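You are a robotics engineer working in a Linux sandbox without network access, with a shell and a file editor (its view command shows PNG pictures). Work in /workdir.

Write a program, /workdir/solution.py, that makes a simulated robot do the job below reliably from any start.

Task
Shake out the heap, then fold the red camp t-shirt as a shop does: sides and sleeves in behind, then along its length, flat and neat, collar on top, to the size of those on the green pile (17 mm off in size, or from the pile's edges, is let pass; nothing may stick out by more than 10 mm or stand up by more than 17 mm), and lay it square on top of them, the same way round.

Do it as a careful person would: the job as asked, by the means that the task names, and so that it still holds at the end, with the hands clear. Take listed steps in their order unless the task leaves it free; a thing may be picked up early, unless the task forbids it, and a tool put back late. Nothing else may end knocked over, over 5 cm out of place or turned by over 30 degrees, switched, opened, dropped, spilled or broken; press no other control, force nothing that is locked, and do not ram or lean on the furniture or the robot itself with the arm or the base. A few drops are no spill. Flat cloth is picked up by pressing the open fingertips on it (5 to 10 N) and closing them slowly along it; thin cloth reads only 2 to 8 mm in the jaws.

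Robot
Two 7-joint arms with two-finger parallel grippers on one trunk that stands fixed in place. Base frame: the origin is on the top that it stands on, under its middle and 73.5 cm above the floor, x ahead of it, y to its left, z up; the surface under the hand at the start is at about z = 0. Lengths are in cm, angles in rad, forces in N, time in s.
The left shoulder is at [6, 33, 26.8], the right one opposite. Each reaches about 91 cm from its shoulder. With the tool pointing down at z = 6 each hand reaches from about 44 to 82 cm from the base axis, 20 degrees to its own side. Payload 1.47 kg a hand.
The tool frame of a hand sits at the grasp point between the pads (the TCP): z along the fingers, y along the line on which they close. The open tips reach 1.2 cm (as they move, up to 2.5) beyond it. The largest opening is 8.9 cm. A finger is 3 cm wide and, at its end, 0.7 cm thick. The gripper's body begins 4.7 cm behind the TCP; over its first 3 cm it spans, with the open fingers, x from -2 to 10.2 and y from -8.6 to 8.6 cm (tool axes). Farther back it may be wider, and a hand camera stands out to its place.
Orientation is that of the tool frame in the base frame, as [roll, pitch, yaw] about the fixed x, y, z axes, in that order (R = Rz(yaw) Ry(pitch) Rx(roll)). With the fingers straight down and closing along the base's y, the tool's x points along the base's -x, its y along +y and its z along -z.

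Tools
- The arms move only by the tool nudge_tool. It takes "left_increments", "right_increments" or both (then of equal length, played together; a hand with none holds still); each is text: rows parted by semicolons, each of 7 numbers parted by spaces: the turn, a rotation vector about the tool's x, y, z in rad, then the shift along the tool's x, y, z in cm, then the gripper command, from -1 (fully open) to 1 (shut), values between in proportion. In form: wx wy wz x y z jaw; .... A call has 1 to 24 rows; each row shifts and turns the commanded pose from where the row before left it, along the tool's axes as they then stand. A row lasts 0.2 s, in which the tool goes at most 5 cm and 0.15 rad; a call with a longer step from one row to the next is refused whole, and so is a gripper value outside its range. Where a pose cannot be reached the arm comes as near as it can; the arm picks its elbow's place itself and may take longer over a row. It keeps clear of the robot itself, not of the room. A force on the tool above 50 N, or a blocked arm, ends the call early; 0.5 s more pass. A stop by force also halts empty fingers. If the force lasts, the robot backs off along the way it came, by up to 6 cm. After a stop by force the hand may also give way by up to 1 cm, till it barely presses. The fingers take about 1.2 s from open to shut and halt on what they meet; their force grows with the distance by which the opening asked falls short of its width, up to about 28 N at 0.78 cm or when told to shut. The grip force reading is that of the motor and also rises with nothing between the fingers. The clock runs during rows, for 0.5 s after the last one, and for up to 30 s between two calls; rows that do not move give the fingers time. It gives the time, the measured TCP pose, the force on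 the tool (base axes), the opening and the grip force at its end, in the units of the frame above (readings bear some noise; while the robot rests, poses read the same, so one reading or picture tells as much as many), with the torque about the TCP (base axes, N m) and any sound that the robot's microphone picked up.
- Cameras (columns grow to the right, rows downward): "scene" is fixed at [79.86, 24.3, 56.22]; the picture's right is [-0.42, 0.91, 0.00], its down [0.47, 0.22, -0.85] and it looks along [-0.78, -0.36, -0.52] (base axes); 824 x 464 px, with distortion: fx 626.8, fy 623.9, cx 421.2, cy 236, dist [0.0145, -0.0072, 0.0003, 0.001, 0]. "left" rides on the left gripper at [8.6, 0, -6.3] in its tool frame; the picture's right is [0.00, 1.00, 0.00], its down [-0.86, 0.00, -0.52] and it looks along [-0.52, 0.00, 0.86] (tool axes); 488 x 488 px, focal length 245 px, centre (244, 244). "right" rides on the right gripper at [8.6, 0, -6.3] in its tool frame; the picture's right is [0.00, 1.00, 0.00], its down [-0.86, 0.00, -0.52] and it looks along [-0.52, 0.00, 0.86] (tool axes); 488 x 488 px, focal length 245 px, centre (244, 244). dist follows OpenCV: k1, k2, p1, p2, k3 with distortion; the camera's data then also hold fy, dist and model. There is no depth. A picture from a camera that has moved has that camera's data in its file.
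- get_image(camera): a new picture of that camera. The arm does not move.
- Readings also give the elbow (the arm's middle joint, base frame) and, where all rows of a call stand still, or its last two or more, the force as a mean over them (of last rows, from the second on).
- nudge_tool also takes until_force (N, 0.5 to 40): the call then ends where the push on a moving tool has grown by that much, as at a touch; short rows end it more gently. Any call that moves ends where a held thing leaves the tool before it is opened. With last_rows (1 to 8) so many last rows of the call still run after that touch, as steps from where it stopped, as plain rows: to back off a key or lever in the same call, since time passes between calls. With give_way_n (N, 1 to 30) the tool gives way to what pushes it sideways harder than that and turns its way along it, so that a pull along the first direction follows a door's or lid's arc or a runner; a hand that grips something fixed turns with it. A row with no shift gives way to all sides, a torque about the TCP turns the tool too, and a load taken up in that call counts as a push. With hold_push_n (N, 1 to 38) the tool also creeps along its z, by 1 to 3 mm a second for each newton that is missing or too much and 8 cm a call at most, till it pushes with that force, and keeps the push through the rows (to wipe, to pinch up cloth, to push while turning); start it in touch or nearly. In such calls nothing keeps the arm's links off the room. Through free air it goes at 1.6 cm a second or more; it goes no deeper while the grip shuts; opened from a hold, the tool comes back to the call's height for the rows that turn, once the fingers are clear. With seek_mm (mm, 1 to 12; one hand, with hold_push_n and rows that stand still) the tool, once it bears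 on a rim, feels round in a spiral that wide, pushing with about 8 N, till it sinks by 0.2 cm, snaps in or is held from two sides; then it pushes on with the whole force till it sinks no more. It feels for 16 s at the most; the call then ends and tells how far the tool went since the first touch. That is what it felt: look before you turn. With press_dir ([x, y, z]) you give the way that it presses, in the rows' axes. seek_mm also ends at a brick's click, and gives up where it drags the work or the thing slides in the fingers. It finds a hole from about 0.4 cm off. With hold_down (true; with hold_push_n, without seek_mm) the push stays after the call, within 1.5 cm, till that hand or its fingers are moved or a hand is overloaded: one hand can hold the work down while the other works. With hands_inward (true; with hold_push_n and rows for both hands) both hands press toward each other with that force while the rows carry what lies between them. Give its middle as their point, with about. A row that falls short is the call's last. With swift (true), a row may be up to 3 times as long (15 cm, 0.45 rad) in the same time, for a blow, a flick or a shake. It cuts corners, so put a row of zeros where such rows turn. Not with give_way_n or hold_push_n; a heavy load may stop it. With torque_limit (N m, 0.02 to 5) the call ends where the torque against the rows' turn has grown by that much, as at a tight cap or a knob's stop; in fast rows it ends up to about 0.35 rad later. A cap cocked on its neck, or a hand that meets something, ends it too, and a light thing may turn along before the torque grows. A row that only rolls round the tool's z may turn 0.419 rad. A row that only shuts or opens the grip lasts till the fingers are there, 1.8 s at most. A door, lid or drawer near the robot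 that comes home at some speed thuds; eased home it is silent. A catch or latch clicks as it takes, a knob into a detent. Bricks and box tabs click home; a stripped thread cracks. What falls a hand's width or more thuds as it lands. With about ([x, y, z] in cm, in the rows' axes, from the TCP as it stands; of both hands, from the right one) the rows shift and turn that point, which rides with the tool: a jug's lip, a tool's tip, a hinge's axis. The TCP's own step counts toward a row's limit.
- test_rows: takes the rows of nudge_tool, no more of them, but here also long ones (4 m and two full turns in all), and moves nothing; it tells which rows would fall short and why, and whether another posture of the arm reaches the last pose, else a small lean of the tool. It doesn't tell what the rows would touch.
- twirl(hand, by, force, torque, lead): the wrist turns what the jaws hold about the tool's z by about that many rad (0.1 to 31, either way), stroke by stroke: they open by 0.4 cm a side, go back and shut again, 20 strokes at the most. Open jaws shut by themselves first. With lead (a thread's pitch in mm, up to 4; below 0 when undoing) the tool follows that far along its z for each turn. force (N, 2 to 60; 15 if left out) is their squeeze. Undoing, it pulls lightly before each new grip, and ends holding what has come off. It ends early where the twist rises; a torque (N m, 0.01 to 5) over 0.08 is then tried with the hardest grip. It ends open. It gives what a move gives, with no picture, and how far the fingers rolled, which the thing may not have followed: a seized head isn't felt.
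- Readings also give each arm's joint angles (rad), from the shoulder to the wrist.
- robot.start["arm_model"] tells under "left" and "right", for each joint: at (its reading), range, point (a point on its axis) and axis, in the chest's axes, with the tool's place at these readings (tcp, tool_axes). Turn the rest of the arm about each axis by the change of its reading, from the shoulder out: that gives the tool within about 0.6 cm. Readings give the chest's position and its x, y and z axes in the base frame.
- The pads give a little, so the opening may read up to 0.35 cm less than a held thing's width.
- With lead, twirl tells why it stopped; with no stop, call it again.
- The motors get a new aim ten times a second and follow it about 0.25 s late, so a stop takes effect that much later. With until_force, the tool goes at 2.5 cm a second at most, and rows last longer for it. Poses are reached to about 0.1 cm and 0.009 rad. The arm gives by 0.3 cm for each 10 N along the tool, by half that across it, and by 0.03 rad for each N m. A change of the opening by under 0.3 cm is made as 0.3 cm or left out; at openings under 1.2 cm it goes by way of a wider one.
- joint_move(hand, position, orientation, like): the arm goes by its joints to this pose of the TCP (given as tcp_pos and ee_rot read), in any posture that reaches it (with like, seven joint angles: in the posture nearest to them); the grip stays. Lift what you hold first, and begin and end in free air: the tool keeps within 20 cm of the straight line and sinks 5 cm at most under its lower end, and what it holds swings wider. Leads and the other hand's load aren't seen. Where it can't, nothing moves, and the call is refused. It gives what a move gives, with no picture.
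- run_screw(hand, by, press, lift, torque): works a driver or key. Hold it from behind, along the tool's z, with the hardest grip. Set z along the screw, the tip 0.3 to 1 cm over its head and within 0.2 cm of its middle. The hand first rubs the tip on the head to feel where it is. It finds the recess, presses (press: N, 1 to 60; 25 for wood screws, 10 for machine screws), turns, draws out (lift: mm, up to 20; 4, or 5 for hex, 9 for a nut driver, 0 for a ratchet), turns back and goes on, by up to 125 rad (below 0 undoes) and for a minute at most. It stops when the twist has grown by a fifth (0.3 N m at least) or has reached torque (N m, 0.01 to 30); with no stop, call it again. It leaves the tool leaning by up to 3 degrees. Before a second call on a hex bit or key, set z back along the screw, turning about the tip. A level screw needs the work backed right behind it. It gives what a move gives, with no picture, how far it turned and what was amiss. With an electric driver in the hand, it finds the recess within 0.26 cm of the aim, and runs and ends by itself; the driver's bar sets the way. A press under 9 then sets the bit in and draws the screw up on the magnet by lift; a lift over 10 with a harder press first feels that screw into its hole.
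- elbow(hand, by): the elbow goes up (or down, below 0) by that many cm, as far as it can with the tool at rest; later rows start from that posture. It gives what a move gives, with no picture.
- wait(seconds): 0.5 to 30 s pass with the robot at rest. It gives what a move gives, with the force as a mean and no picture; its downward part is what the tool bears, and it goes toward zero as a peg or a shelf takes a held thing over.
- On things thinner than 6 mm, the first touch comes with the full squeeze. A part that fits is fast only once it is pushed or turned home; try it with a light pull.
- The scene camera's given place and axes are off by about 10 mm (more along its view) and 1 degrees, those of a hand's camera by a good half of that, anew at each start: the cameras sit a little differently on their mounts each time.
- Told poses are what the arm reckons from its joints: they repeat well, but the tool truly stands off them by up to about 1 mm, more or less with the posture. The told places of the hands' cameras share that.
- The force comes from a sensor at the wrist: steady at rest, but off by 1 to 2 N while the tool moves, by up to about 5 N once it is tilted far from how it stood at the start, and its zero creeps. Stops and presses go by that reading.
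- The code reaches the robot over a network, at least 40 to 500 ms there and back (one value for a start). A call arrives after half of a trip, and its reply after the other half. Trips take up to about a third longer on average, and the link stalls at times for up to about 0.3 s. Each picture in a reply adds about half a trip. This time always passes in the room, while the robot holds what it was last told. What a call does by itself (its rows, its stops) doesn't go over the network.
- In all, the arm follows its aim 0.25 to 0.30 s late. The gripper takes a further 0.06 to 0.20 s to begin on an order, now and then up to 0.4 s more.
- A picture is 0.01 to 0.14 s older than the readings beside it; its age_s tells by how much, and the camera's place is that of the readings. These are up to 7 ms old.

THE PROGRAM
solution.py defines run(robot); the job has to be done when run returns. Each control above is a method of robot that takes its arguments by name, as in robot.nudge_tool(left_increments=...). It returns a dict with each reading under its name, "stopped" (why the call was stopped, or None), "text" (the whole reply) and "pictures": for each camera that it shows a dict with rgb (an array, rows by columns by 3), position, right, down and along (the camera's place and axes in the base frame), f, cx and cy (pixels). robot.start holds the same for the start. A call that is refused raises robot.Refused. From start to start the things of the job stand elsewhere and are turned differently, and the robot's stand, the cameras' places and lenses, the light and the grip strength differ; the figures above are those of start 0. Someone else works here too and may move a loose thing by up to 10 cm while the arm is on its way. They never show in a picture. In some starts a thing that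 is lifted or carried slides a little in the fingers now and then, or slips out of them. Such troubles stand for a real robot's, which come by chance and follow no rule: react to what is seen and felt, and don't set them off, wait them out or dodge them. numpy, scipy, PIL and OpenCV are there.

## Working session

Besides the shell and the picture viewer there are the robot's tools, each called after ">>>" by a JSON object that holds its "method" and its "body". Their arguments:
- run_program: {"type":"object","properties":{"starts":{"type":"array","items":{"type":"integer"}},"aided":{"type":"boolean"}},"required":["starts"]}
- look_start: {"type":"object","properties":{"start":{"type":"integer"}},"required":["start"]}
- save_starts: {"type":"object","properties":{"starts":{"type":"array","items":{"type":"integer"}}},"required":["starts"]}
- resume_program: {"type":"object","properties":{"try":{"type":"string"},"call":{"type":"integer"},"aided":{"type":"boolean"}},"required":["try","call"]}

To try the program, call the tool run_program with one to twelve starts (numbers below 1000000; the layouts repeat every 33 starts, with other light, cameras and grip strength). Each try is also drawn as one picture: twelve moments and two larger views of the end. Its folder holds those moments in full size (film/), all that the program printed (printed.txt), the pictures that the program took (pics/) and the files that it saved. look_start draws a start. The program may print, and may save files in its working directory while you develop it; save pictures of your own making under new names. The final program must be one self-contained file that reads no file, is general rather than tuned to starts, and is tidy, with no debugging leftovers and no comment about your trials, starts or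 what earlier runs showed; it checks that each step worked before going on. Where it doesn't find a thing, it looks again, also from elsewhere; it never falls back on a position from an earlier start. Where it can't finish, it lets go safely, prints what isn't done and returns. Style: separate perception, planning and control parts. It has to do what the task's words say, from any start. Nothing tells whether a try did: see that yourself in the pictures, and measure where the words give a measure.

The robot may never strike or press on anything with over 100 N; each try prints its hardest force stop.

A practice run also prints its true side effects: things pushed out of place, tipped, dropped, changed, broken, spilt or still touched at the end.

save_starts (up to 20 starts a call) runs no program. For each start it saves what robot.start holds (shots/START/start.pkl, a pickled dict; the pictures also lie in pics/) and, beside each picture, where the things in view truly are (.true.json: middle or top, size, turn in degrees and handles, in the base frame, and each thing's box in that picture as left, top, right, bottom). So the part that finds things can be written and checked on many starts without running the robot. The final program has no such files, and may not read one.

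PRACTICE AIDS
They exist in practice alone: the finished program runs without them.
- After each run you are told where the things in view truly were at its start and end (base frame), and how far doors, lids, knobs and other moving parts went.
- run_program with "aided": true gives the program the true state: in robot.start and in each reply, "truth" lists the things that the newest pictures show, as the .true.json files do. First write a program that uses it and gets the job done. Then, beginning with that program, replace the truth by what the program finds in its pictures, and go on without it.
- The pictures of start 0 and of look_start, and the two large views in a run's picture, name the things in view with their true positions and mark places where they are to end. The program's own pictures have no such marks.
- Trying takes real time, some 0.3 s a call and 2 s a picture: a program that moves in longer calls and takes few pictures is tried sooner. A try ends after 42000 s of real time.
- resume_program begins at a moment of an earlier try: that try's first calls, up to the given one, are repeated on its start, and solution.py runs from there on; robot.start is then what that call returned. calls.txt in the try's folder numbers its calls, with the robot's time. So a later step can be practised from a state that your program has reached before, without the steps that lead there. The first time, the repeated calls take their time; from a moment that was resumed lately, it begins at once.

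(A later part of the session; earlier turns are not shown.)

```bash
cd /workdir && cat src/d0_pose.py src/d1_sites.py
```

```text
# ---------------------------------------------------------------- planning: hand poses

FINGER = 2.5  # the nearly shut fingertips reach this far beyond the TCP
CLEAR_HEIGHT = 16.0  # free hands travel at least this high
WRIST_REACH = 62.5
NO_LEAN = np.zeros(2)


def leaning(lean):
    return Rotation.from_rotvec([lean[1], -lean[0], 0]).as_matrix()


@dataclass
class Pose:
    """A hand's fingertips, its turn about the vertical, the way its fingers lean, and its opening.

    The camera stands out opposite to the yaw's direction, and the fingers close across it.
    """
    tip: np.ndarray
    yaw: float
    lean: np.ndarray
    gap: float

    @property
    def xy(self):
        return self.tip[:2]

    def axes(self):
        return leaning(self.lean) @ Rotation.from_rotvec([0, 0, self.yaw]).as_matrix() @ np.diag([-1.0, 1.0, -1.0])

    def tcp(self):
        return self.tip - FINGER * self.axes()[:, 2]

    def blend(self, to, share):
        return Pose(*(a + (b - a) * share for a, b in zip(vars(self).values(), vars(to).values())))

    def rows_to(self, to, step, turn):
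        swing = abs(to.yaw - self.yaw) + np.linalg.norm(to.lean - self.lean)
        way = np.linalg.norm(to.tip - self.tip) + FINGER * np.linalg.norm(to.lean - self.lean)
        return math.ceil(max(way / step, swing / turn) - 1e-6)

    def footprint(self):
        return Box(self.xy, direction(self.yaw), self.gap + 1.4, 3.0).corners()

    def shifted(self, xy=(0.0, 0.0), z=0.0, **changes):
        return replace(self, tip=self.tip + [*xy, z], **changes)


def easy_yaw(hand, xy):
    """The yaw in the middle of the wrist's range; the camera then faces away from the shoulder."""
    return heading(np.asarray(xy[:2]) - SHOULDER[hand]) + SIDE[hand] * math.pi


def wrist_turn(hand, pose):
    return SIDE[hand] * (pose.yaw - easy_yaw(hand, pose.xy))


def posture(hand, pose):
    """Joint angles near which the arm holds a pose with its elbow up."""
    return [-SIDE[hand] * heading(pose.xy - SHOULDER[hand]), -0.3, 0.0, 2.1, 0.0, 1.3, float(wrist_turn(hand, pose))]


def camera_yaw(hand, xy, camera):
    """The yaw with which the camera stands out the given way."""
    return near_angle(heading(-camera), easy_yaw(hand, xy), 2 * math.pi)


def wrist_place(hand, tip, lean):
    """Where the wrist stands, seen from the shoulder."""
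    away, tilt = np.asarray(tip[:2]) - SHOULDER[hand], np.linalg.norm(lean)
    bend = lean @ unit(away)
    xy = away - unit(lean) * 27.2 * math.sin(tilt) - unit(away) * 7.6 * math.cos(bend)
    return np.array([*xy, tip[2] + 27.2 * math.cos(tilt) - 7.6 * math.sin(bend) - 26.8])


def reach_lean(hand, tip, wanted):
    """The lean nearest to the wanted one that keeps the wrist within the arm's reach."""
    away = np.asarray(tip[:2]) - SHOULDER[hand]
    out = unit(away)
    for extra in sorted(range(-70, 76), key=abs):
        lean = wanted + out * rad(extra)
        wrist, nearest = wrist_place(hand, tip, lean), 12.5 + 4.0 * np.clip(lean @ out / rad(8), 0, 1)
        if wrist[:2] @ out > 6.0 and nearest < np.linalg.norm(wrist) < WRIST_REACH:
            return lean
    return out * rad(60 if np.linalg.norm(away) > 40 else -30)


def pose_at(hand, xy, z, yaw, gap=0.0, lean=NO_LEAN):
    tip = np.array([xy[0], xy[1], z], float)
    return Pose(tip, yaw, reach_lean(hand, tip, lean), gap)


def moved(hand, pose, xy=(0.0, 0.0), z=0.0, gap=None):
    """A shifted pose that stays within reach."""
    return pose_at(hand, pose.xy + xy, pose.tip[2] + z, pose.yaw, pose.gap if gap is None else gap, pose.lean)


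def view_pose(hand, xy, height, yaw):
    """The pose in which a hand's camera looks down past its fingers, as nearly over a place as the arm allows."""
    away = np.asarray(xy) - SHOULDER[hand]
    pose = Pose(np.zeros(3), yaw, -direction(yaw) * rad(13.5), 4.0)
    for radius in np.arange(max(np.linalg.norm(away), 22.0), 21.0, -1.0):
        pose.tip = [*(SHOULDER[hand] + unit(away) * radius), height] - pose.axes() @ [8.6, 0.0, -6.3 - FINGER]
        if np.linalg.norm(wrist_place(hand, pose.tip, pose.lean)) < WRIST_REACH - 2.5:
            break
    return pose


def parked(hand):
    xy = np.array([27.0, SIDE[hand] * 47.0])
    return pose_at(hand, xy, 28, easy_yaw(hand, xy), 4.0)


LOOKOUTS = [(36, -28), (36, 28), (56, 0), (24, 0), (36, -52), (36, 52)]
SURVEY = [{hand: view_pose(hand, (x, SIDE[hand] * y), z, SIDE[hand] * rad(yaw)) for hand in HANDS}
          for x, y, z, yaw in [(30, 30, 56, 100), (42, 20, 58, 180), (35, 38, 60, 180), (41, 22, 46, 260)]]


# ---------------------------------------------------------------- planning: where to work


class Room:
    """The free part of the table, as maps of the distance to its edges and to what stands on it."""

    def __init__(self, table, pile):
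        self.table, self.pile = table, pile
        self.to_edge = clearance(table)
        self.to_pile = -clearance(replace(pile, width=21.0, length=26.0).mask())
        self.to_shoulder = {hand: distance_map(SHOULDER[hand]) for hand in HANDS}
        self.to_robot = np.minimum(np.minimum(*self.to_shoulder.values()) - 6.0, distance_map([0, 0]) - 4.5)

    def admits(self, legs):
        """Whether the hands stay off the robot's post, and the fingers off the pile's sides."""
        return all(np.linalg.norm(pose.xy) > 11 and (pose.tip[2] > PILE_TOP or sample(self.to_pile, pose.footprint()).min() > 0.3)
                   for leg in legs for pose in leg.values())

    def can_pinch(self, points, hand, margin):
        return ((sample(self.to_edge, points) > 0) & (sample(self.to_pile, points) > 1.5 + margin)
                & (sample(self.to_robot, points) > 7 + margin) & (sample(self.to_shoulder[hand], points) < 80 - margin))

    def first_grips(self, cloth, way, hand):
        """The farthest tips in a way that a hand can pinch, then the cloth's middle; each with the height under it."""
        for margin in (0.0, 3.0, 7.0):
            corner = cloth.corner(lambda points: 0.5 * points @ way - 100 * ~self.can_pinch(points, hand, margin))
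            if self.can_pinch(corner[0][None], hand, margin)[0]:
                yield corner, 0.0
        middle = GRID.reshape(-1, 2)[np.argmax(np.minimum(clearance(cloth.mask), self.to_edge))]
        yield (middle, np.zeros(2)), PILE_TOP * float(sample(self.to_pile, middle[None])[0] < 3)

    def reach_needs(self, hand, points, weight=1.0):
        radius = self.to_shoulder[hand]
        return [(self.to_robot, 8.5, 2 * weight, points), (radius, 20.0, 0.1 * weight, points),
                (-radius, -80.0, weight, points), (-radius, -71.0, 0.1 * weight, points)]

    def airing_site(self):
        """Where the shirt is trailed and draped while it is opened out; its centre lies between the hands."""
        drape = np.vstack([dense(mirrored([[26, -1], [18, 31]]), 4.0), [[0, 15]]])
        needs = [(self.to_edge, 2.0, 0.5, [[25, 0], [-25, 0], [17, 33], [-17, 33]]), (self.to_edge, 2.0, 0.2, [[24, 15], [-26, 15]]),
                 (self.to_edge, 7.0, 0.02, drape), (self.to_pile, 1.0, 0.5, drape), (self.to_pile, 6.0, 0.02, drape),
                 (self.to_pile, 3.0, 0.3, [[24, 15], [17, 32]]), (self.to_robot, 2.0, 1.0, drape)]
        for hand in HANDS:
            needs += self.reach_needs(hand, [[SIDE[hand] * 23, -1], [SIDE[hand] * 14, 32]])
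        return best_site(needs + self.reach_needs(RIGHT, [[24, 0], [24, 15]], 0.5))

    def folding_site(self):
        """Where the shirt is laid flat and folded; its centre is where the hands hold the hem."""
        shirt = OUTLINE[::3] - [0, 2]
        body, top = np.vstack([shirt[shirt[:, 1] < 31], [[0, 14], [0, 26]]]), shirt[shirt[:, 1] >= 31]
        tips, shoulders, corners = mirrored([[26, 29]]), mirrored([[9, 39.5]]), mirrored([[HALF_WIDTH, 1], [HALF_WIDTH, 5]])
        needs = [(self.to_edge, 1.0, 3.0, tips), (self.to_edge, 4.0, 0.1, tips), (self.to_edge, 2.0, 0.04, top),
                 (self.to_pile, 1.5, 2.0, np.vstack([body, tips])), (self.to_pile, 5.0, 0.1, np.vstack([body, tips])),
                 (self.to_pile, 4.5, 3.0, corners), (self.to_pile, 2.0, 1.5, shoulders), (self.to_pile, 1.0, 1.0, top),
                 (self.to_robot, 3.0, 2.0, body), (self.to_robot, 14.0, 0.02, body), (self.to_robot, 15.0, 0.2, [[0, 3]])]
        for hand in HANDS:
            grips = np.array([[14, -1], [0, 5], [-15, 3], [23, 29], [-6, 29], [7, 38]]) * [SIDE[hand], 1]
            cramped = np.array([[15, 3], [23, 28]]) * [SIDE[hand], 1]
            needs += self.reach_needs(hand, grips) + [(self.to_shoulder[hand], 21.0, 0.3, cramped)]
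        return best_site(needs)


def best_site(needs):
    """The frame that best meets the needs: (map, least value, weight, points in the frame)."""
    centres = np.stack(np.meshgrid(np.arange(8.0, 36), np.arange(-40.0, 25), indexing="ij"), -1).reshape(-1, 2)
    best = (math.inf, None)
    for turn in rad(4) * np.arange(-12, 13):
        axes = np.array([perp(direction(turn)), direction(turn)])
        cost = 10 * turn ** 2 + 0.003 * np.abs(centres - [21, -4]).sum(1)
        for field, least, weight, points in needs:
            cell = to_cell(centres[:, None] + np.asarray(points) @ axes).round().astype(int)
            value = field[cell[..., 1].clip(0, MAP_SHAPE[0] - 1), cell[..., 0].clip(0, MAP_SHAPE[1] - 1)]
            cost += weight * np.maximum(least - value, 0).max(1) ** 2
        if cost.min() < best[0]:
            best = (cost.min(), Frame(centres[np.argmin(cost)], axes[1]))
    return best[1]
```

```bash
cd /workdir && cat src/d2_moves.py
```

```text
# ---------------------------------------------------------------- planning: grips and paths

CORNER_HANG, HEM_HANG = 32.0, 40.0  # how far the shirt hangs down from two far corners, and from its hem
PACKET_HANG, SCOOP = 15.0, rad(22)  # the packet is gripped this far from its fold, with the fingers leaning in
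SHOULDER_LINE = LENGTH - 0.6  # how far the corners of a flat strip's collar end lie from its hem

# How the fingers come out from under a side, as (out, up): smoothing the packet's top, or sparing the strip's flaps.
UNHOOK = [(0.7, 0.3), (1.5, 0.8), (4.5, 0.8), (5.0, 5.0)]
SLIP_OUT = [(0.7, 0.3), (1.5, 1.2), (3.5, 3.5), (4.0, 5.0)]


@dataclass
class Pinch:
    """Where the open fingers press on the cloth, and how far the hand travels while they shut."""
    xy: np.ndarray
    travel: np.ndarray
    yaw: float
    gap: float
    lean: np.ndarray
    hover: float
    floor: float = 0.0

    def above(self, hand, z):
        return pose_at(hand, self.xy, self.floor + z, self.yaw, self.gap, self.lean)

    def shut(self, hand):
        return self.above(hand, 0.3).shifted(self.travel[:2], gap=0.0)


def edge_pinch(edge, inward, yaw, inset, hover=0.6, scoop=0.0):
    """The inner finger holds the cloth down while the outer one sweeps its edge up against it."""
    gap = inset + 1.5
    travel = np.array([*inward * (gap / 2 - 0.15), -0.3 * gap * math.sin(scoop)])
    return Pinch(edge + inward * (inset - gap / 2), travel, yaw, gap, inward * scoop, hover)


def corner_pinch(hand, corner, yaw, depth, floor=0.0):
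    """Both fingers gather the cloth behind a corner; a leaning hand closes where they stand level."""
    tip, inward = corner
    xy = tip + inward * (2.0 + depth)
    if np.linalg.norm(reach_lean(hand, [*xy, floor], NO_LEAN)) > rad(4):
        yaw = near_angle(easy_yaw(hand, xy), yaw, math.pi)
    return Pinch(xy, np.array([*0.6 * direction(yaw), 0.0]), yaw, 4.0, NO_LEAN, 1.2, floor)


def side_scoops(cloth, box, along, pitch, depth):
    """Pinches that reach under both sides of a folded shirt."""
    pinches = {}
    for hand in HANDS:
        edge = cloth.edge(box.at(0, along), box.outward(hand))
        pinch = edge_pinch(edge, -box.outward(hand), camera_yaw(hand, edge, box.ahead), 3.3 + depth, 1.5, SCOOP)
        pinches[hand] = replace(pinch, lean=pinch.lean + box.ahead * pitch)
    return pinches


@dataclass
class Move:
    """Pinches, and the legs that follow from the poses in which the hands then are."""
    pinches: dict
    path: Callable

    def overhead(self):
        return {hand: pinch.above(hand, CLEAR_HEIGHT) for hand, pinch in self.pinches.items()}

    def hover(self, z=0.0):
        return {hand: pinch.above(hand, pinch.hover + z) for hand, pinch in self.pinches.items()}

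    def preview(self):
        held = {hand: pinch.shut(hand) for hand, pinch in self.pinches.items()}
        return [self.hover(), held] + self.path(held)

    def suits_wrists(self):
        return all(abs(wrist_turn(hand, pose)) < 3.0 for leg in self.preview() for hand, pose in leg.items())


def arc(held, ends, rise, steps=10):
    """Legs over half an ellipse from the held poses to the end poses, as a fold needs them."""
    def pose(hand, share):
        start, end = held[hand], ends[hand]
        plain = start.blend(end, share)
        xy = start.xy + (end.xy - start.xy) * (1 - math.cos(math.pi * share)) / 2
        z = plain.tip[2] + rise * np.linalg.norm(end.xy - start.xy) / 2 * math.sin(math.pi * share)
        return pose_at(hand, xy, z, plain.yaw, 0.0, plain.lean)

    return [{hand: pose(hand, (i + 1) / steps) for hand in held} for i in range(steps)]


def line_yaws(places, site):
    """Yaws that close across the line between two places and keep the wrists in range on to the site."""
    line = heading(places[LEFT] - places[RIGHT])
    turn = near_angle(heading(perp(site.ahead)) - line, 0.0, 2 * math.pi)
    return {hand: near_angle(line, (easy_yaw(hand, xy) + easy_yaw(hand, site.at(SIDE[hand] * 16, 6)) - turn) / 2, math.pi)
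            for hand, xy in places.items()}


def line_poses(site, held, width, along, z):
    """Both hands on a line across the site, turned along with the cloth that they hold."""
    across = heading(perp(site.ahead))
    turn = near_angle(across - heading(held[LEFT].xy - held[RIGHT].xy), 0.0, 2 * math.pi)
    poses = {}
    for hand in HANDS:
        yaw, easy = near_angle(across, held[hand].yaw + turn, math.pi), easy_yaw(hand, site.at(SIDE[hand] * 18, 12))
        poses[hand] = pose_at(hand, site.at(SIDE[hand] * width / 2, along), z,
                              yaw if abs(yaw - easy) < 2.3 else near_angle(yaw, easy, math.pi))
    return poses


def hoist(site, hang):
    """The path that lifts what two hands hold until it hangs free over the site."""
    def path(held):
        width = np.linalg.norm(held[LEFT].xy - held[RIGHT].xy)
        return [{hand: moved(hand, pose, z=7) for hand, pose in held.items()},
                line_poses(site, held, width, 22, hang + 9)]

    return path


def parted(held, width):
    """The two hands at least this far apart."""
    span = held[LEFT].xy - held[RIGHT].xy
    spare = max(width - np.linalg.norm(span), 0.0) / 2
    return {hand: moved(hand, pose, SIDE[hand] * spare * unit(span)) for hand, pose in held.items()}


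def lay_legs(site, held, width, hang):
    """Legs that lay the hanging cloth down toward the robot and draw it a little, to smooth it."""
    return [line_poses(site, held, width - less, along, z)
            for less, along, z in [(0.8, hang + 4, hang + 3), (0.8, hang, hang - 2), (0.8, 4, 3), (1.8, 0, 0.8)]]


def sweep_off(way):
    """How opening fingers leave an edge that they have laid down: how far out and how far up."""
    return [(-0.6, 0.0), (way, 0.0), (way + 1, 3.0)]


def retreats(hand, pose, way, steps, room):
    """Ways for an opening hand to leave the cloth by the given steps; the last one goes straight up."""
    *sweeps, upward = ([{hand: moved(hand, pose, share * out * way, up, gap=2.0)} for out, up in steps]
                       for share in (1.0, 0.6, 0.3, 0.0))
    return [*filter(room.admits, sweeps), upward]


def corner_lifts(corners, site, hang, depth):
    """Ways to take two corners and hang the shirt from them."""
    corners = dict(zip(HANDS, sorted(corners, key=lambda corner: -site.local(corner[0])[0])))
    yaws = line_yaws({hand: tip for hand, (tip, _) in corners.items()}, site)
    for turn in (0.0, 0.8, -0.8):
        yield Move({hand: corner_pinch(hand, corners[hand], yaws[hand] + turn * SIDE[hand], depth) for hand in HANDS},
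                   hoist(site, hang))


def hem_lifts(cloth, hem, site, depth):
    """Ways to take the hem beside its corners and hang the shirt from it."""
    edges = {}
    for hand in HANDS:
        out = perp(hem.ahead) * SIDE[hand] * np.sign(hem.ahead @ site.ahead)
        edges[hand] = cloth.edge(cloth.edge(hem.at(0, 2), out) - 1.8 * out, -hem.ahead)
    yaws = line_yaws(edges, site)
    for flipped in ((), (RIGHT,), (LEFT,)):
        turned = {hand: yaw - (hand in flipped) * math.copysign(math.pi, yaw - easy_yaw(hand, edges[hand]))
                  for hand, yaw in yaws.items()}
        yield Move({hand: edge_pinch(edges[hand], hem.ahead, turned[hand], 3.0 + depth) for hand in HANDS},
                   hoist(site, HEM_HANG))


def bundle_lifts(cloth, way, site, room, depth):
    """Ways for one hand, the right one if it can, to take a tip and to lift the shirt clear over the site."""
    for hand in (RIGHT, LEFT):
        for (corner, floor), turn in product(room.first_grips(cloth, way, hand), (0.0, 0.8, -0.8)):
            easy = (easy_yaw(hand, corner[0]) + easy_yaw(hand, site.at(0, 14))) / 2

            def path(held, hand=hand, easy=easy):
                yaw = near_angle(heading(perp(site.ahead)), (held[hand].yaw + 2 * easy) / 3, math.pi)
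                return [{hand: moved(hand, held[hand], z=14)}, {hand: pose_at(hand, site.at(8, 15), 56, yaw)}]

            yaw = near_angle(heading(corner[1]) + turn, easy, math.pi)
            yield Move({hand: corner_pinch(hand, corner, yaw, depth, floor)}, path)


def trail_legs(site, yaw):
    return [{RIGHT: pose_at(RIGHT, site.at(across, 16), z, yaw)} for across, z in [(30, 52), (-20, 5), (-28, 2)]]


def put_down_legs(hand, pose, site):
    """Legs that bring whatever one hand still holds back onto the table."""
    yaw = easy_yaw(hand, site.at(0, 15))
    return [{hand: moved(hand, pose, z=max(0.0, 30 - pose.tip[2]))}] + [
        {hand: pose_at(hand, site.at(SIDE[hand] * across, 15), z, yaw)} for across, z in [(-8, 54), (14, 3)]]


def tip_lifts(corner, holding, site, depth):
    """Ways for the left hand to take the far tip of what the right one holds, and to hang the shirt from both."""
    yaw = line_yaws({LEFT: corner[0], RIGHT: holding.xy}, site)[LEFT]
    for turn in (0.0, 0.8, -0.8):
        yield Move({LEFT: corner_pinch(LEFT, corner, yaw + turn, depth)},
                   lambda held: hoist(site, CORNER_HANG)({**held, RIGHT: holding}))


def cuff_place(cloth, frame, side, start, room):
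    """The first place on a sleeve's edge, from start toward the hem, that lies on the table and clear of the pile."""
    out = frame.outward(side)
    places = np.array([cloth.edge(start - down * frame.ahead, out, 0.8) for down in np.arange(0, 7, 1.5)])
    spare = np.minimum(sample(room.to_edge, places) - 0.5, sample(room.to_pile, places + 2.2 * out) - 1.8)
    return places[np.argmax(np.minimum(spare, 0))]


def sleeve_pulls(cloth, spread, room, depth):
    """Ways to draw both sleeves out to where they belong."""
    frame, edges, goals = spread.frame(), {}, {}
    for hand in HANDS:
        start = sleeve_tip(cloth, spread, hand) - 1.5 * frame.ahead
        edges[hand] = cuff_place(cloth, frame, hand, start, room)
        down = (start - edges[hand]) @ frame.ahead
        goals[hand] = spread.at(SIDE[hand] * (22.6 - 0.75 * down), max(30.6 - down, frame.local(edges[hand])[1] - 2.0))

    def path(held):
        return [{hand: moved(hand, pose, z=0.7) for hand, pose in held.items()},
                {hand: pose_at(hand, goals[hand], 0.7, pose.yaw) for hand, pose in held.items()}]

    for camera in (frame.ahead, -frame.ahead):
        yield Move({hand: edge_pinch(edge, -frame.outward(hand), camera_yaw(hand, edge, camera),
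                                     np.clip(abs(frame.local(edge)[0]) - HALF_WIDTH, 1.7, 2.2) + depth)
                    for hand, edge in edges.items()}, path)


def side_folds(cloth, spread, side, parts, half_width, room, depth):
    """Ways to fold the named parts of one side over the back, the best one first.

    Where the robot is in the way, the hand at the hem grips farther up and leans its wrist away.
    """
    frame, alone = spread.frame(), len(parts) == 1
    out, line = frame.outward(side), frame.at(SIDE[side] * half_width, 0)
    cuff = cuff_place(cloth, frame, side, spread.at(SIDE[side] * SLEEVE_TIP[0], SLEEVE_TIP[1] - 0.7), room)
    for hands, (along, pitch), tilt in product(((side, other(side)), (other(side), side)),
                                               ((3.0, 0), (5.0, 0), (5.0, 14), (8.0, 14)), (1.0, 0.5, 0.0)):
        hem = cloth.edge(spread.at(SIDE[side] * HALF_WIDTH, along), out)
        # edge, inset and lean; then at the end: height, slack and added lean
        plans = {"sleeve": (cuff, 2.2, NO_LEAN, 2.1, 0.3 if alone else 0.6, out * rad(15) * tilt),
                 "hem": (hem, 1.8, -frame.ahead * rad(pitch), 2.2, -1.0 if alone else 1.1 - 0.2 * along, out * rad(30) * tilt)}
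        shares = {hand: plans[part] for hand, part in zip(hands, parts)}

        def path(held, shares=shares):
            ends = {hand: Pose(np.array([*(held[hand].xy + out * (2 * (line - held[hand].xy) @ out + slack)), z]),
                               held[hand].yaw, lean + added, 0.0)
                    for hand, (_, _, lean, z, slack, added) in shares.items()}
            return arc(held, ends, 0.7)

        yield Move({hand: replace(edge_pinch(edge, -out, camera_yaw(hand, edge, frame.ahead), inset + depth), lean=lean)
                    for hand, (edge, inset, lean, *_) in shares.items()}, path)


def overhang(strip, room):
    """How far the strip's shoulders reach beyond the table's edge."""
    shoulders = [strip.end(-1) + SHOULDER_LINE * strip.ahead + 7.5 * strip.outward(hand) for hand in HANDS]
    return -sample(room.to_edge, shoulders).min()


def draws_ahead(strip, room):
    """How far to draw the strip ahead so that its packet lies on the table and clear of the shoulders, best first."""
    def cramp(draw):
        sides = np.array([strip.end(-1) + draw * strip.ahead + 9.5 * strip.outward(hand) for hand in HANDS])
        near = 30.0 - min(np.linalg.norm(side - SHOULDER[hand]) for hand, side in zip(HANDS, sides))
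        over = 1.0 - sample(room.to_edge, sides + 18 * strip.ahead).min()
        return max(near, 0) + 3 * max(over, 0) + 3 * max(24 - sides[:, 0].mean(), 0) + 0.2 * draw

    return sorted([0, *range(3, 26, 2)], key=cramp)[:6]


def strip_pleats(cloth, strip, room, depth):
    """Ways to draw the strip to where it is best folded and then to take its shoulders back onto the table."""
    back = overhang(strip, room) + 2.5
    along = SHOULDER_LINE - max(back + 1.0, 8.0) - strip.length / 2
    for draw, pitch in product(draws_ahead(strip, room), (0, -8, 8)):
        def path(held, draw=draw):
            return [carry_poses(strip, strip, held, ahead, z, 0, 0) for ahead, z in
                    [(0, 1.0), (draw, 1.0), (draw - 3, 3.5), (-back + 2, 3.5), (-back, 1.5)]]

        yield Move(side_scoops(cloth, strip, along, rad(pitch), depth), path)


def length_folds(cloth, strip, room, depth):
    """Ways to fold the collar end over the hem so that the packet is as long as the pile; a pleat is drawn out first.

    The pinches take the flaps along, and the hands come down in a straight line: so the sleeves do not swing out.
    """
    ahead, hem = strip.ahead, Frame(strip.end(-1), strip.ahead)
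    edges = {hand: cloth.edge(cloth.edge(strip.end(1) - 5 * ahead, strip.outward(hand)) - 1.8 * strip.outward(hand), ahead, 0.5)
             for hand in HANDS}
    pleat = SHOULDER_LINE - np.mean([hem.local(edge)[1] for edge in edges.values()])
    crease = LENGTH - 1.5 - room.pile.length
    draws = sorted(draws_ahead(strip, room), key=lambda draw: draw * (pleat > 2))
    for cameras, draw, tilt in product(((LEFT, RIGHT), (RIGHT, RIGHT), (LEFT, LEFT)), draws, (20, 10)):
        # a camera between the hands needs their wrists farther apart
        leans = {hand: -strip.outward(hand) * rad(9) * (cameras[0] == cameras[1]) for hand in HANDS}

        def path(held, draw=draw, tilt=tilt, leans=leans):
            starts = {hand: moved(hand, pose, ahead * (draw + pleat), 1.0 if draw else 0.0) for hand, pose in held.items()}
            ends = {}
            for hand, pose in held.items():
                across, along = hem.local(pose.xy)
                end = hem.at(across, draw + 2 * crease - along - pleat)
                ends[hand] = Pose(np.array([*end, 1.6]), pose.yaw, leans[hand] + ahead * rad(tilt), 0.0)
            rise = arc(starts, ends, 0.87, 14)
            legs = rise[:7] + rise[-1:]
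            return [starts] + legs if draw else legs[min(max(round(pleat / 2), 0), 3):]

        yield Move({hand: replace(edge_pinch(edge, -ahead, camera_yaw(hand, edge, strip.outward(camera)), 4.0 + depth, 1.2),
                                  lean=leans[hand]) for (hand, edge), camera in zip(edges.items(), cameras)}, path)


def carry_poses(frame, packet, held, along, z, pitch, roll):
    """The hands as they gripped the packet, were it at frame and shifted along it; their wrists stay apart."""
    turn = near_angle(heading(frame.ahead) - heading(packet.ahead), 0.0, 2 * math.pi)
    lean, poses = frame.ahead * pitch + perp(frame.ahead) * roll, {}
    for hand in (LEFT, RIGHT):
        wanted = lean - frame.outward(hand) * SCOOP
        xy = frame.at(*(packet.local(held[hand].xy) + [0, along]))
        poses[hand] = pose_at(hand, xy, z, held[hand].yaw + turn, 0.0, wanted)
        lean = lean + poses[hand].lean - wanted
    return poses


def packet_lifts(cloth, packet, depth):
    """Ways to scoop up the packet by its sides, near the collar, and to let it hang."""
    def path(held):
        return [carry_poses(packet, packet, held, along, z, 0, 0) for along, z in
                [(5, 8), (PACKET_HANG - 3, PACKET_HANG - 1), (PACKET_HANG - 3, PACKET_HANG + 10)]]

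    for pitch in (0, -8, 8):
        yield Move(side_scoops(cloth, packet, packet.length / 2 - PACKET_HANG, rad(pitch), depth), path)


def stackings(packet, held, pile):
    """Paths that lay the hanging packet on the pile, from its fold on; held is where it was gripped."""
    for pitch in (0, -15, 15, -30):
        for roll in (0, -15, 15):
            yield [carry_poses(pile, packet, held, along, PILE_TOP + z, rad(pitch), rad(roll)) for along, z in
                   [(PACKET_HANG, PACKET_HANG + 4), (PACKET_HANG, PACKET_HANG + 1), (1.9, 5.4), (-0.1, 1.3)]]


def pat_places(pile):
    """Where the stacked shirt is patted flat, from the chest outward."""
    return [pile.at(across * way, along) for along, way in [(-2.0, 1), (-7.3, -1), (3.5, 1), (9.0, -1)]
            for across in (-6.3, 0.0, 6.3)]


def pat_poses(hand, pile, places):
    """A hand's poses level with the pile's top; a leaning hand is turned so that its fingertips stand level."""
    easy = easy_yaw(hand, pile.centre)
    upright = all(not reach_lean(hand, [*xy, PILE_TOP], NO_LEAN).any() for xy in places)
    yaw = near_angle(heading(pile.ahead), easy, math.pi)
    return [pose_at(hand, xy, PILE_TOP, yaw if upright else easy_yaw(hand, xy), 3.0) for xy in places]
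```

```bash
cd /workdir && cat src/e_control.py; cat dev/fb.py; cat dev/wrap.py dev/cap.py
```

```text
# ---------------------------------------------------------------- control

WIDEST = 8.9


class Arms:
    """Moves the hands through poses and notices stops and poses that were not reached."""

    def __init__(self, robot):
        self.robot, self.reply = robot, robot.start
        self.asked = {hand: self.gap(hand) if self.gap(hand) > 1.5 else 0.0 for hand in HANDS}

    def time(self):
        return self.reply["t"]

    def gap(self, hand):
        return self.reply[hand + "_finger_gap"]

    def force(self, hand):
        return np.array(self.reply[hand + "_wrist_force"], float)

    def pose(self, hand):
        """The measured pose, with the opening that was last asked for."""
        axes = Rotation.from_euler("xyz", self.reply[hand + "_ee_rot"]).as_matrix()
        tip = np.array(self.reply[hand + "_tcp_pos"], float) + FINGER * axes[:, 2]
        lean = unit(axes[:2, 2]) * math.acos(min(1.0, -axes[2, 2]))
        wound = easy_yaw(hand, tip) + SIDE[hand] * self.reply[hand + "_joint angles"][6]
        yaw = near_angle(heading(-(leaning(lean).T @ axes)[:2, 0]), wound, 2 * math.pi)
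        return Pose(tip, yaw, lean, self.asked[hand])

    def poses(self, hands):
        return {hand: self.pose(hand) for hand in hands}

    def track(self, legs, step, turn):
        """Each hand's poses, row by row. A leg maps hands to poses and may name its least "rows"."""
        track = {hand: [self.pose(hand)] for hand in HANDS if any(hand in leg for leg in legs)}
        for leg in legs:
            spans = {hand: (poses[-1], leg.get(hand, poses[-1])) for hand, poses in track.items()}
            rows = max([leg.get("rows", 1)] + [a.rows_to(b, step, turn) for a, b in spans.values()])
            for hand, (a, b) in spans.items():
                track[hand] += [a.blend(b, (i + 1) / rows) for i in range(rows)]
        return track

    @staticmethod
    def increments(track, first, last):
        def row(a, b):
            axes = a.axes()
            numbers = [*Rotation.from_matrix(axes.T @ b.axes()).as_rotvec(), *(axes.T @ (b.tcp() - a.tcp())),
                       np.clip(1 - 2 * b.gap / WIDEST, -1, 1)]
            return " ".join(f"{number:.5f}" for number in numbers)

        return {hand + "_increments": ";".join(map(row, poses[first:last], poses[first + 1:last + 1]))
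                for hand, poses in track.items()}

    def can_reach(self, legs):
        track = self.track([{hand: leg[hand] for hand in HANDS if hand in leg} for leg in legs], 200.0, 1.6)
        reply = self.robot.test_rows(**self.increments(track, 0, 24))
        return not any("fall short" in key for key in reply)

    def move(self, legs, step=4.6, turn=0.14, slack=1.5, **options):
        """Runs the legs; returns False where until_force ended them."""
        track = self.track(legs, step, turn)
        count = len(next(iter(track.values()))) - 1
        share = math.ceil(count / math.ceil(count / 24))
        for first in range(0, count, share):
            last = min(first + share, count)
            try:
                self.reply = self.robot.nudge_tool(**self.increments(track, first, last), **options)
            except self.robot.Refused as refusal:
                raise Setback(str(refusal)) from refusal
            self.asked.update({hand: poses[last].gap for hand, poses in track.items()})
            if self.reply["stopped"]:
                if "until_force" in options and "left the tool" not in self.reply["stopped"]:
                    return False
                raise Setback(self.reply["stopped"])
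            for hand, poses in track.items():
                if np.linalg.norm(self.pose(hand).tip - poses[last].tip) > slack:
                    raise Setback(f"the {hand} hand did not reach its place")
        return True

    def swing(self, hand, pose):
        """Takes a hand to a pose by the joints, elbow up, unless the arm finds no way."""
        try:
            self.reply = self.robot.joint_move(hand=hand, position=pose.tcp().tolist(), like=posture(hand, pose),
                                               orientation=Rotation.from_matrix(pose.axes()).as_euler("xyz").tolist())
        except self.robot.Refused:
            return
        if self.reply["stopped"]:
            raise Setback(self.reply["stopped"])

    def raise_elbows(self):
        for hand in HANDS:
            if abs(self.reply[hand + "_joint angles"][2]) > 0.8:
                with suppress(self.robot.Refused):
                    self.reply = self.robot.elbow(hand=hand, by=25)

    def picture(self, hand):
        return self.robot.get_image(camera=hand)["pictures"][hand]


class Hands(Arms):
    """The gestures with cloth: pinching, carrying, shaking, stretching and letting go."""

    def shut(self):
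        return [hand for hand in HANDS if self.asked[hand] == 0]

    def empty(self):
        return [hand for hand in self.shut() if self.gap(hand) < 0.12]

    def travel(self, leg):
        """Takes the free hands up and on to the given poses, or else aside; tells whether they got there."""
        self.raise_elbows()
        free = self.poses(hand for hand in HANDS if hand not in self.shut())
        low = {hand: moved(hand, pose, z=CLEAR_HEIGHT - pose.tip[2])
               for hand, pose in free.items() if pose.tip[2] < CLEAR_HEIGHT - 2}
        if low:
            with suppress(Setback):
                self.move([low], slack=math.inf)
        goals = {hand: leg.get(hand) or parked(hand) for hand in sorted(free, key=lambda hand: (hand in leg, -free[hand].tip[2]))}

        def away():
            return {hand: pose for hand, pose in goals.items() if self.pose(hand).rows_to(pose, 1.5, 0.1) > 1}

        for first in (True, False, False):
            for hand, pose in away().items():
                self.swing(hand, pose)
            if first and len(away()) == 2:  # each arm may stand in the other's way
                self.swing(LEFT, parked(LEFT))
        return not any(hand in leg for hand in away())

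    def first_reachable(self, paths):
        for legs in paths:
            if self.can_reach(legs):
                return legs
        raise OutOfReach("the arms do not reach")

    def take(self, moves):
        """Pinches the cloth for the first move that is within reach, and gives that move's path."""
        for move in moves:
            if move.suits_wrists() and self.travel(move.overhead()) and self.can_reach(move.preview()):
                break
        else:
            raise OutOfReach("the arms do not reach")
        self.move([move.hover(3.5), {"rows": 3, **move.hover()}])
        if any(self.force(hand)[2] > 6 for hand in move.pinches):
            raise Setback("a finger has met something hard")
        now = self.poses(move.pinches)
        shut = {hand: replace(pose, tip=pose.tip + move.pinches[hand].travel, gap=0.0) for hand, pose in now.items()}
        self.move([{"rows": 5, **now}, {"rows": 6, **shut}, {"rows": 1}], hold_push_n=7, slack=math.inf)
        held = self.poses(move.pinches)
        if self.empty() or any(self.gap(hand) > 1.6 for hand in held):
            self.open(held)
            raise Miss("the fingers did not get hold of the cloth")
        return move.path(held)

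    def carry(self, legs, **options):
        finished = self.move(legs, **{"slack": 4.0, **options})
        if self.empty():
            raise Setback("the shirt slipped out of the fingers")
        return finished

    def shake(self, stroke):
        up = self.poses(self.shut())
        down = {hand: moved(hand, pose, z=-stroke) for hand, pose in up.items()}
        self.carry([down, {"rows": 1}, up, {"rows": 1}] * 2, step=14.0, turn=0.4, swift=True)

    def width(self):
        return float(np.linalg.norm(self.pose(LEFT).xy - self.pose(RIGHT).xy))

    def stretch(self, goals, force):
        """Parts the hands toward their goals, but only until the cloth between them is just taut."""
        across, slack_forces = unit(self.pose(LEFT).xy - self.pose(RIGHT).xy), self.force(RIGHT) - self.force(LEFT)
        for _ in range(5):
            pull = (self.force(RIGHT) - self.force(LEFT) - slack_forces)[:2] @ across / 2
            if pull > 0.8 or self.carry([goals], step=0.4, until_force=force):
                return

    def open(self, hands):
        """Opens the fingers where they are and lifts them off."""
        now = self.poses(hands)
        self.move([{"rows": 3, **{hand: pose.shifted(z=0.2, gap=3.0) for hand, pose in now.items()}},
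                   {hand: moved(hand, pose, z=3.0, gap=3.0) for hand, pose in now.items()}], step=1.6, slack=math.inf)

    def pat(self, hand, pose):
        """Presses the fingertips lightly on a place; tells whether it was within reach."""
        above, near = ({hand: moved(hand, pose, z=z)} for z in (5.0, 2.4))
        if self.pose(hand).tip[2] > CLEAR_HEIGHT - 2:
            self.travel({hand: moved(hand, pose, z=CLEAR_HEIGHT - pose.tip[2])})
        if not self.can_reach([above, {hand: pose}]):
            return False
        self.move([above, near], step=3.0)
        self.move([{hand: pose.shifted(z=-0.3)}], step=0.5, until_force=9)
        self.move([above], step=3.0)
        return True

    def release(self, options):
        """Opens the fingers a little and takes them off the cloth, each hand by the first of its ways that it reaches."""
        ways = [next(filter(self.can_reach, each[:-1]), each[-1]) for each in options]
        first, *rest = ({hand: pose for part in parts for hand, pose in part.items()} for parts in zip(*ways))
        with suppress(Setback):  # a way that ends early is made up for when the hands rise
            self.move([{"rows": 3, **first}, *rest], step=1.6, slack=math.inf)
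"drapes with a free hem on the far side: which side is up, and what the print tells"
import sys,re; sys.path.insert(0,'/workdir/dev')
from sh import *
out=[]
for d in sorted(sum((glob.glob('/workdir/runs/'+p) for p in sys.argv[1:]),[])):
    try: rec=pickle.load(open(d+'/rec.pkl','rb')); N=rec[0]['notes']; A=Frame(**N['airing']); T=np.unpackbits(N['table']).reshape(MAP_SHAPE)>0
    except Exception: continue
    last=None
    for f,r,t in looks(d):
        if not t or 'seek' not in r['tag'] or t['top_z']>6: continue
        C=np.array(t['own_corners'])[:,:2]
        if last is not None and np.abs(C-last).max()<0.5: continue
        if np.linalg.norm(C[0]-C[1])<24 or (C[0]+C[1]-C[2]-C[3])@A.ahead<20: continue
        v=View(r['cam'],load(f),N['mounts'][r['cam']]); c=find_cloth(v,0.6,'red',grow(T,6))
        if not c or not c.whole: continue
        h=find_hem(c,A.ahead)
        if not h: continue
        last=C; front=(C[0]-C[1])@perp(A.ahead)<0
        L=h.local(GRID[c.mask]); top=L[np.abs(L[:,0])<5,1].max(); P=h.local(GRID[c.printed])
        out.append((front,d[-12:],r['n'],f"len {top:.1f} print {area(c.printed):.0f}",f"at {np.percentile(P[:,1],[2,50,98]).round(1)}" if len(P)>20 else ""))
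for o in sorted(out): print(*o)
_run, _Job = run, Job
class Cap(Exception): pass
class Job(_Job):
    def real(s): return _tm.time()-s.hands.robot.t0
    def survey(s):
        super().survey(); r=s.hands.robot
        r.notes.update(mounts=s.mounts,table=np.packbits(s.table))
    def note(s):
        s.hands.robot.notes.update(pile=vars(s.room.pile),airing=vars(s.airing),folding=s.folding and vars(s.folding))
    def lay_flat(s):
        s.note(); super().lay_flat()
    def open_out(s):
        s.note()
        if s.real()>NEW_CAP: raise Cap
        super().open_out()
    def shirt(s,*a,**k):
        if s.real()>CAP: raise Cap
        return super().shirt(*a,**k)
    def demand(s,what,error,limit):
        print(f"{what}: {error:.1f} cm off")
        if STRICT: return super().demand(what,error,limit)
    def flat_shirt(s,*a):
        c,share=super().flat_shirt(*a)
        if s.spread and _sys._getframe(1).f_code.co_name=="smooth_out": print(f"laid out: {share:.2f} sleeves {sleeve_cover(c,s.spread,s.table):.2f}, length {np.linalg.norm(s.spread.axes[1]):.3f}")
        return c,share
    def release(s,ways,steps):
        if _sys._getframe(1).f_code.co_name in("fold_parts","fold_length","stack"): s.peek(list(ways))
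        super().release(ways,steps)
    def peek(s,hands):
        for h in hands: s.hands.picture(h)
    def scan(s,xy,height,turn,base):
        for k in (0,-1,1):
            hand=LEFT if xy[1]>14 else RIGHT
            s.hands.travel({hand:view_pose(hand,xy+k*base*perp(direction(turn)),height,SIDE[hand]*math.pi+turn)}); s.hands.picture(hand)
    def stack(s,depth):
        super().stack(depth); s.note()
    def inspect(s):
        super().inspect(); P=s.room.pile
        if SCAN: s.scan(P.centre,38,heading(P.ahead),9)
        print("DONE",round(s.hands.time()))
        if s.real()<NEW_CAP: raise Setback("once more")
def run(robot):
    global print
    robot=Spy(robot); print=lambda *a: robot.log("##",*a)
    try: _run(robot)
    except Cap: print("CAP")
    except Exception:
        import traceback; print("CRASH",traceback.format_exc())
    finally: _pk.dump(robot.rec,open("rec.pkl","wb"))
NEW_CAP,CAP,STRICT,SCAN=8000,13800,False,False
```

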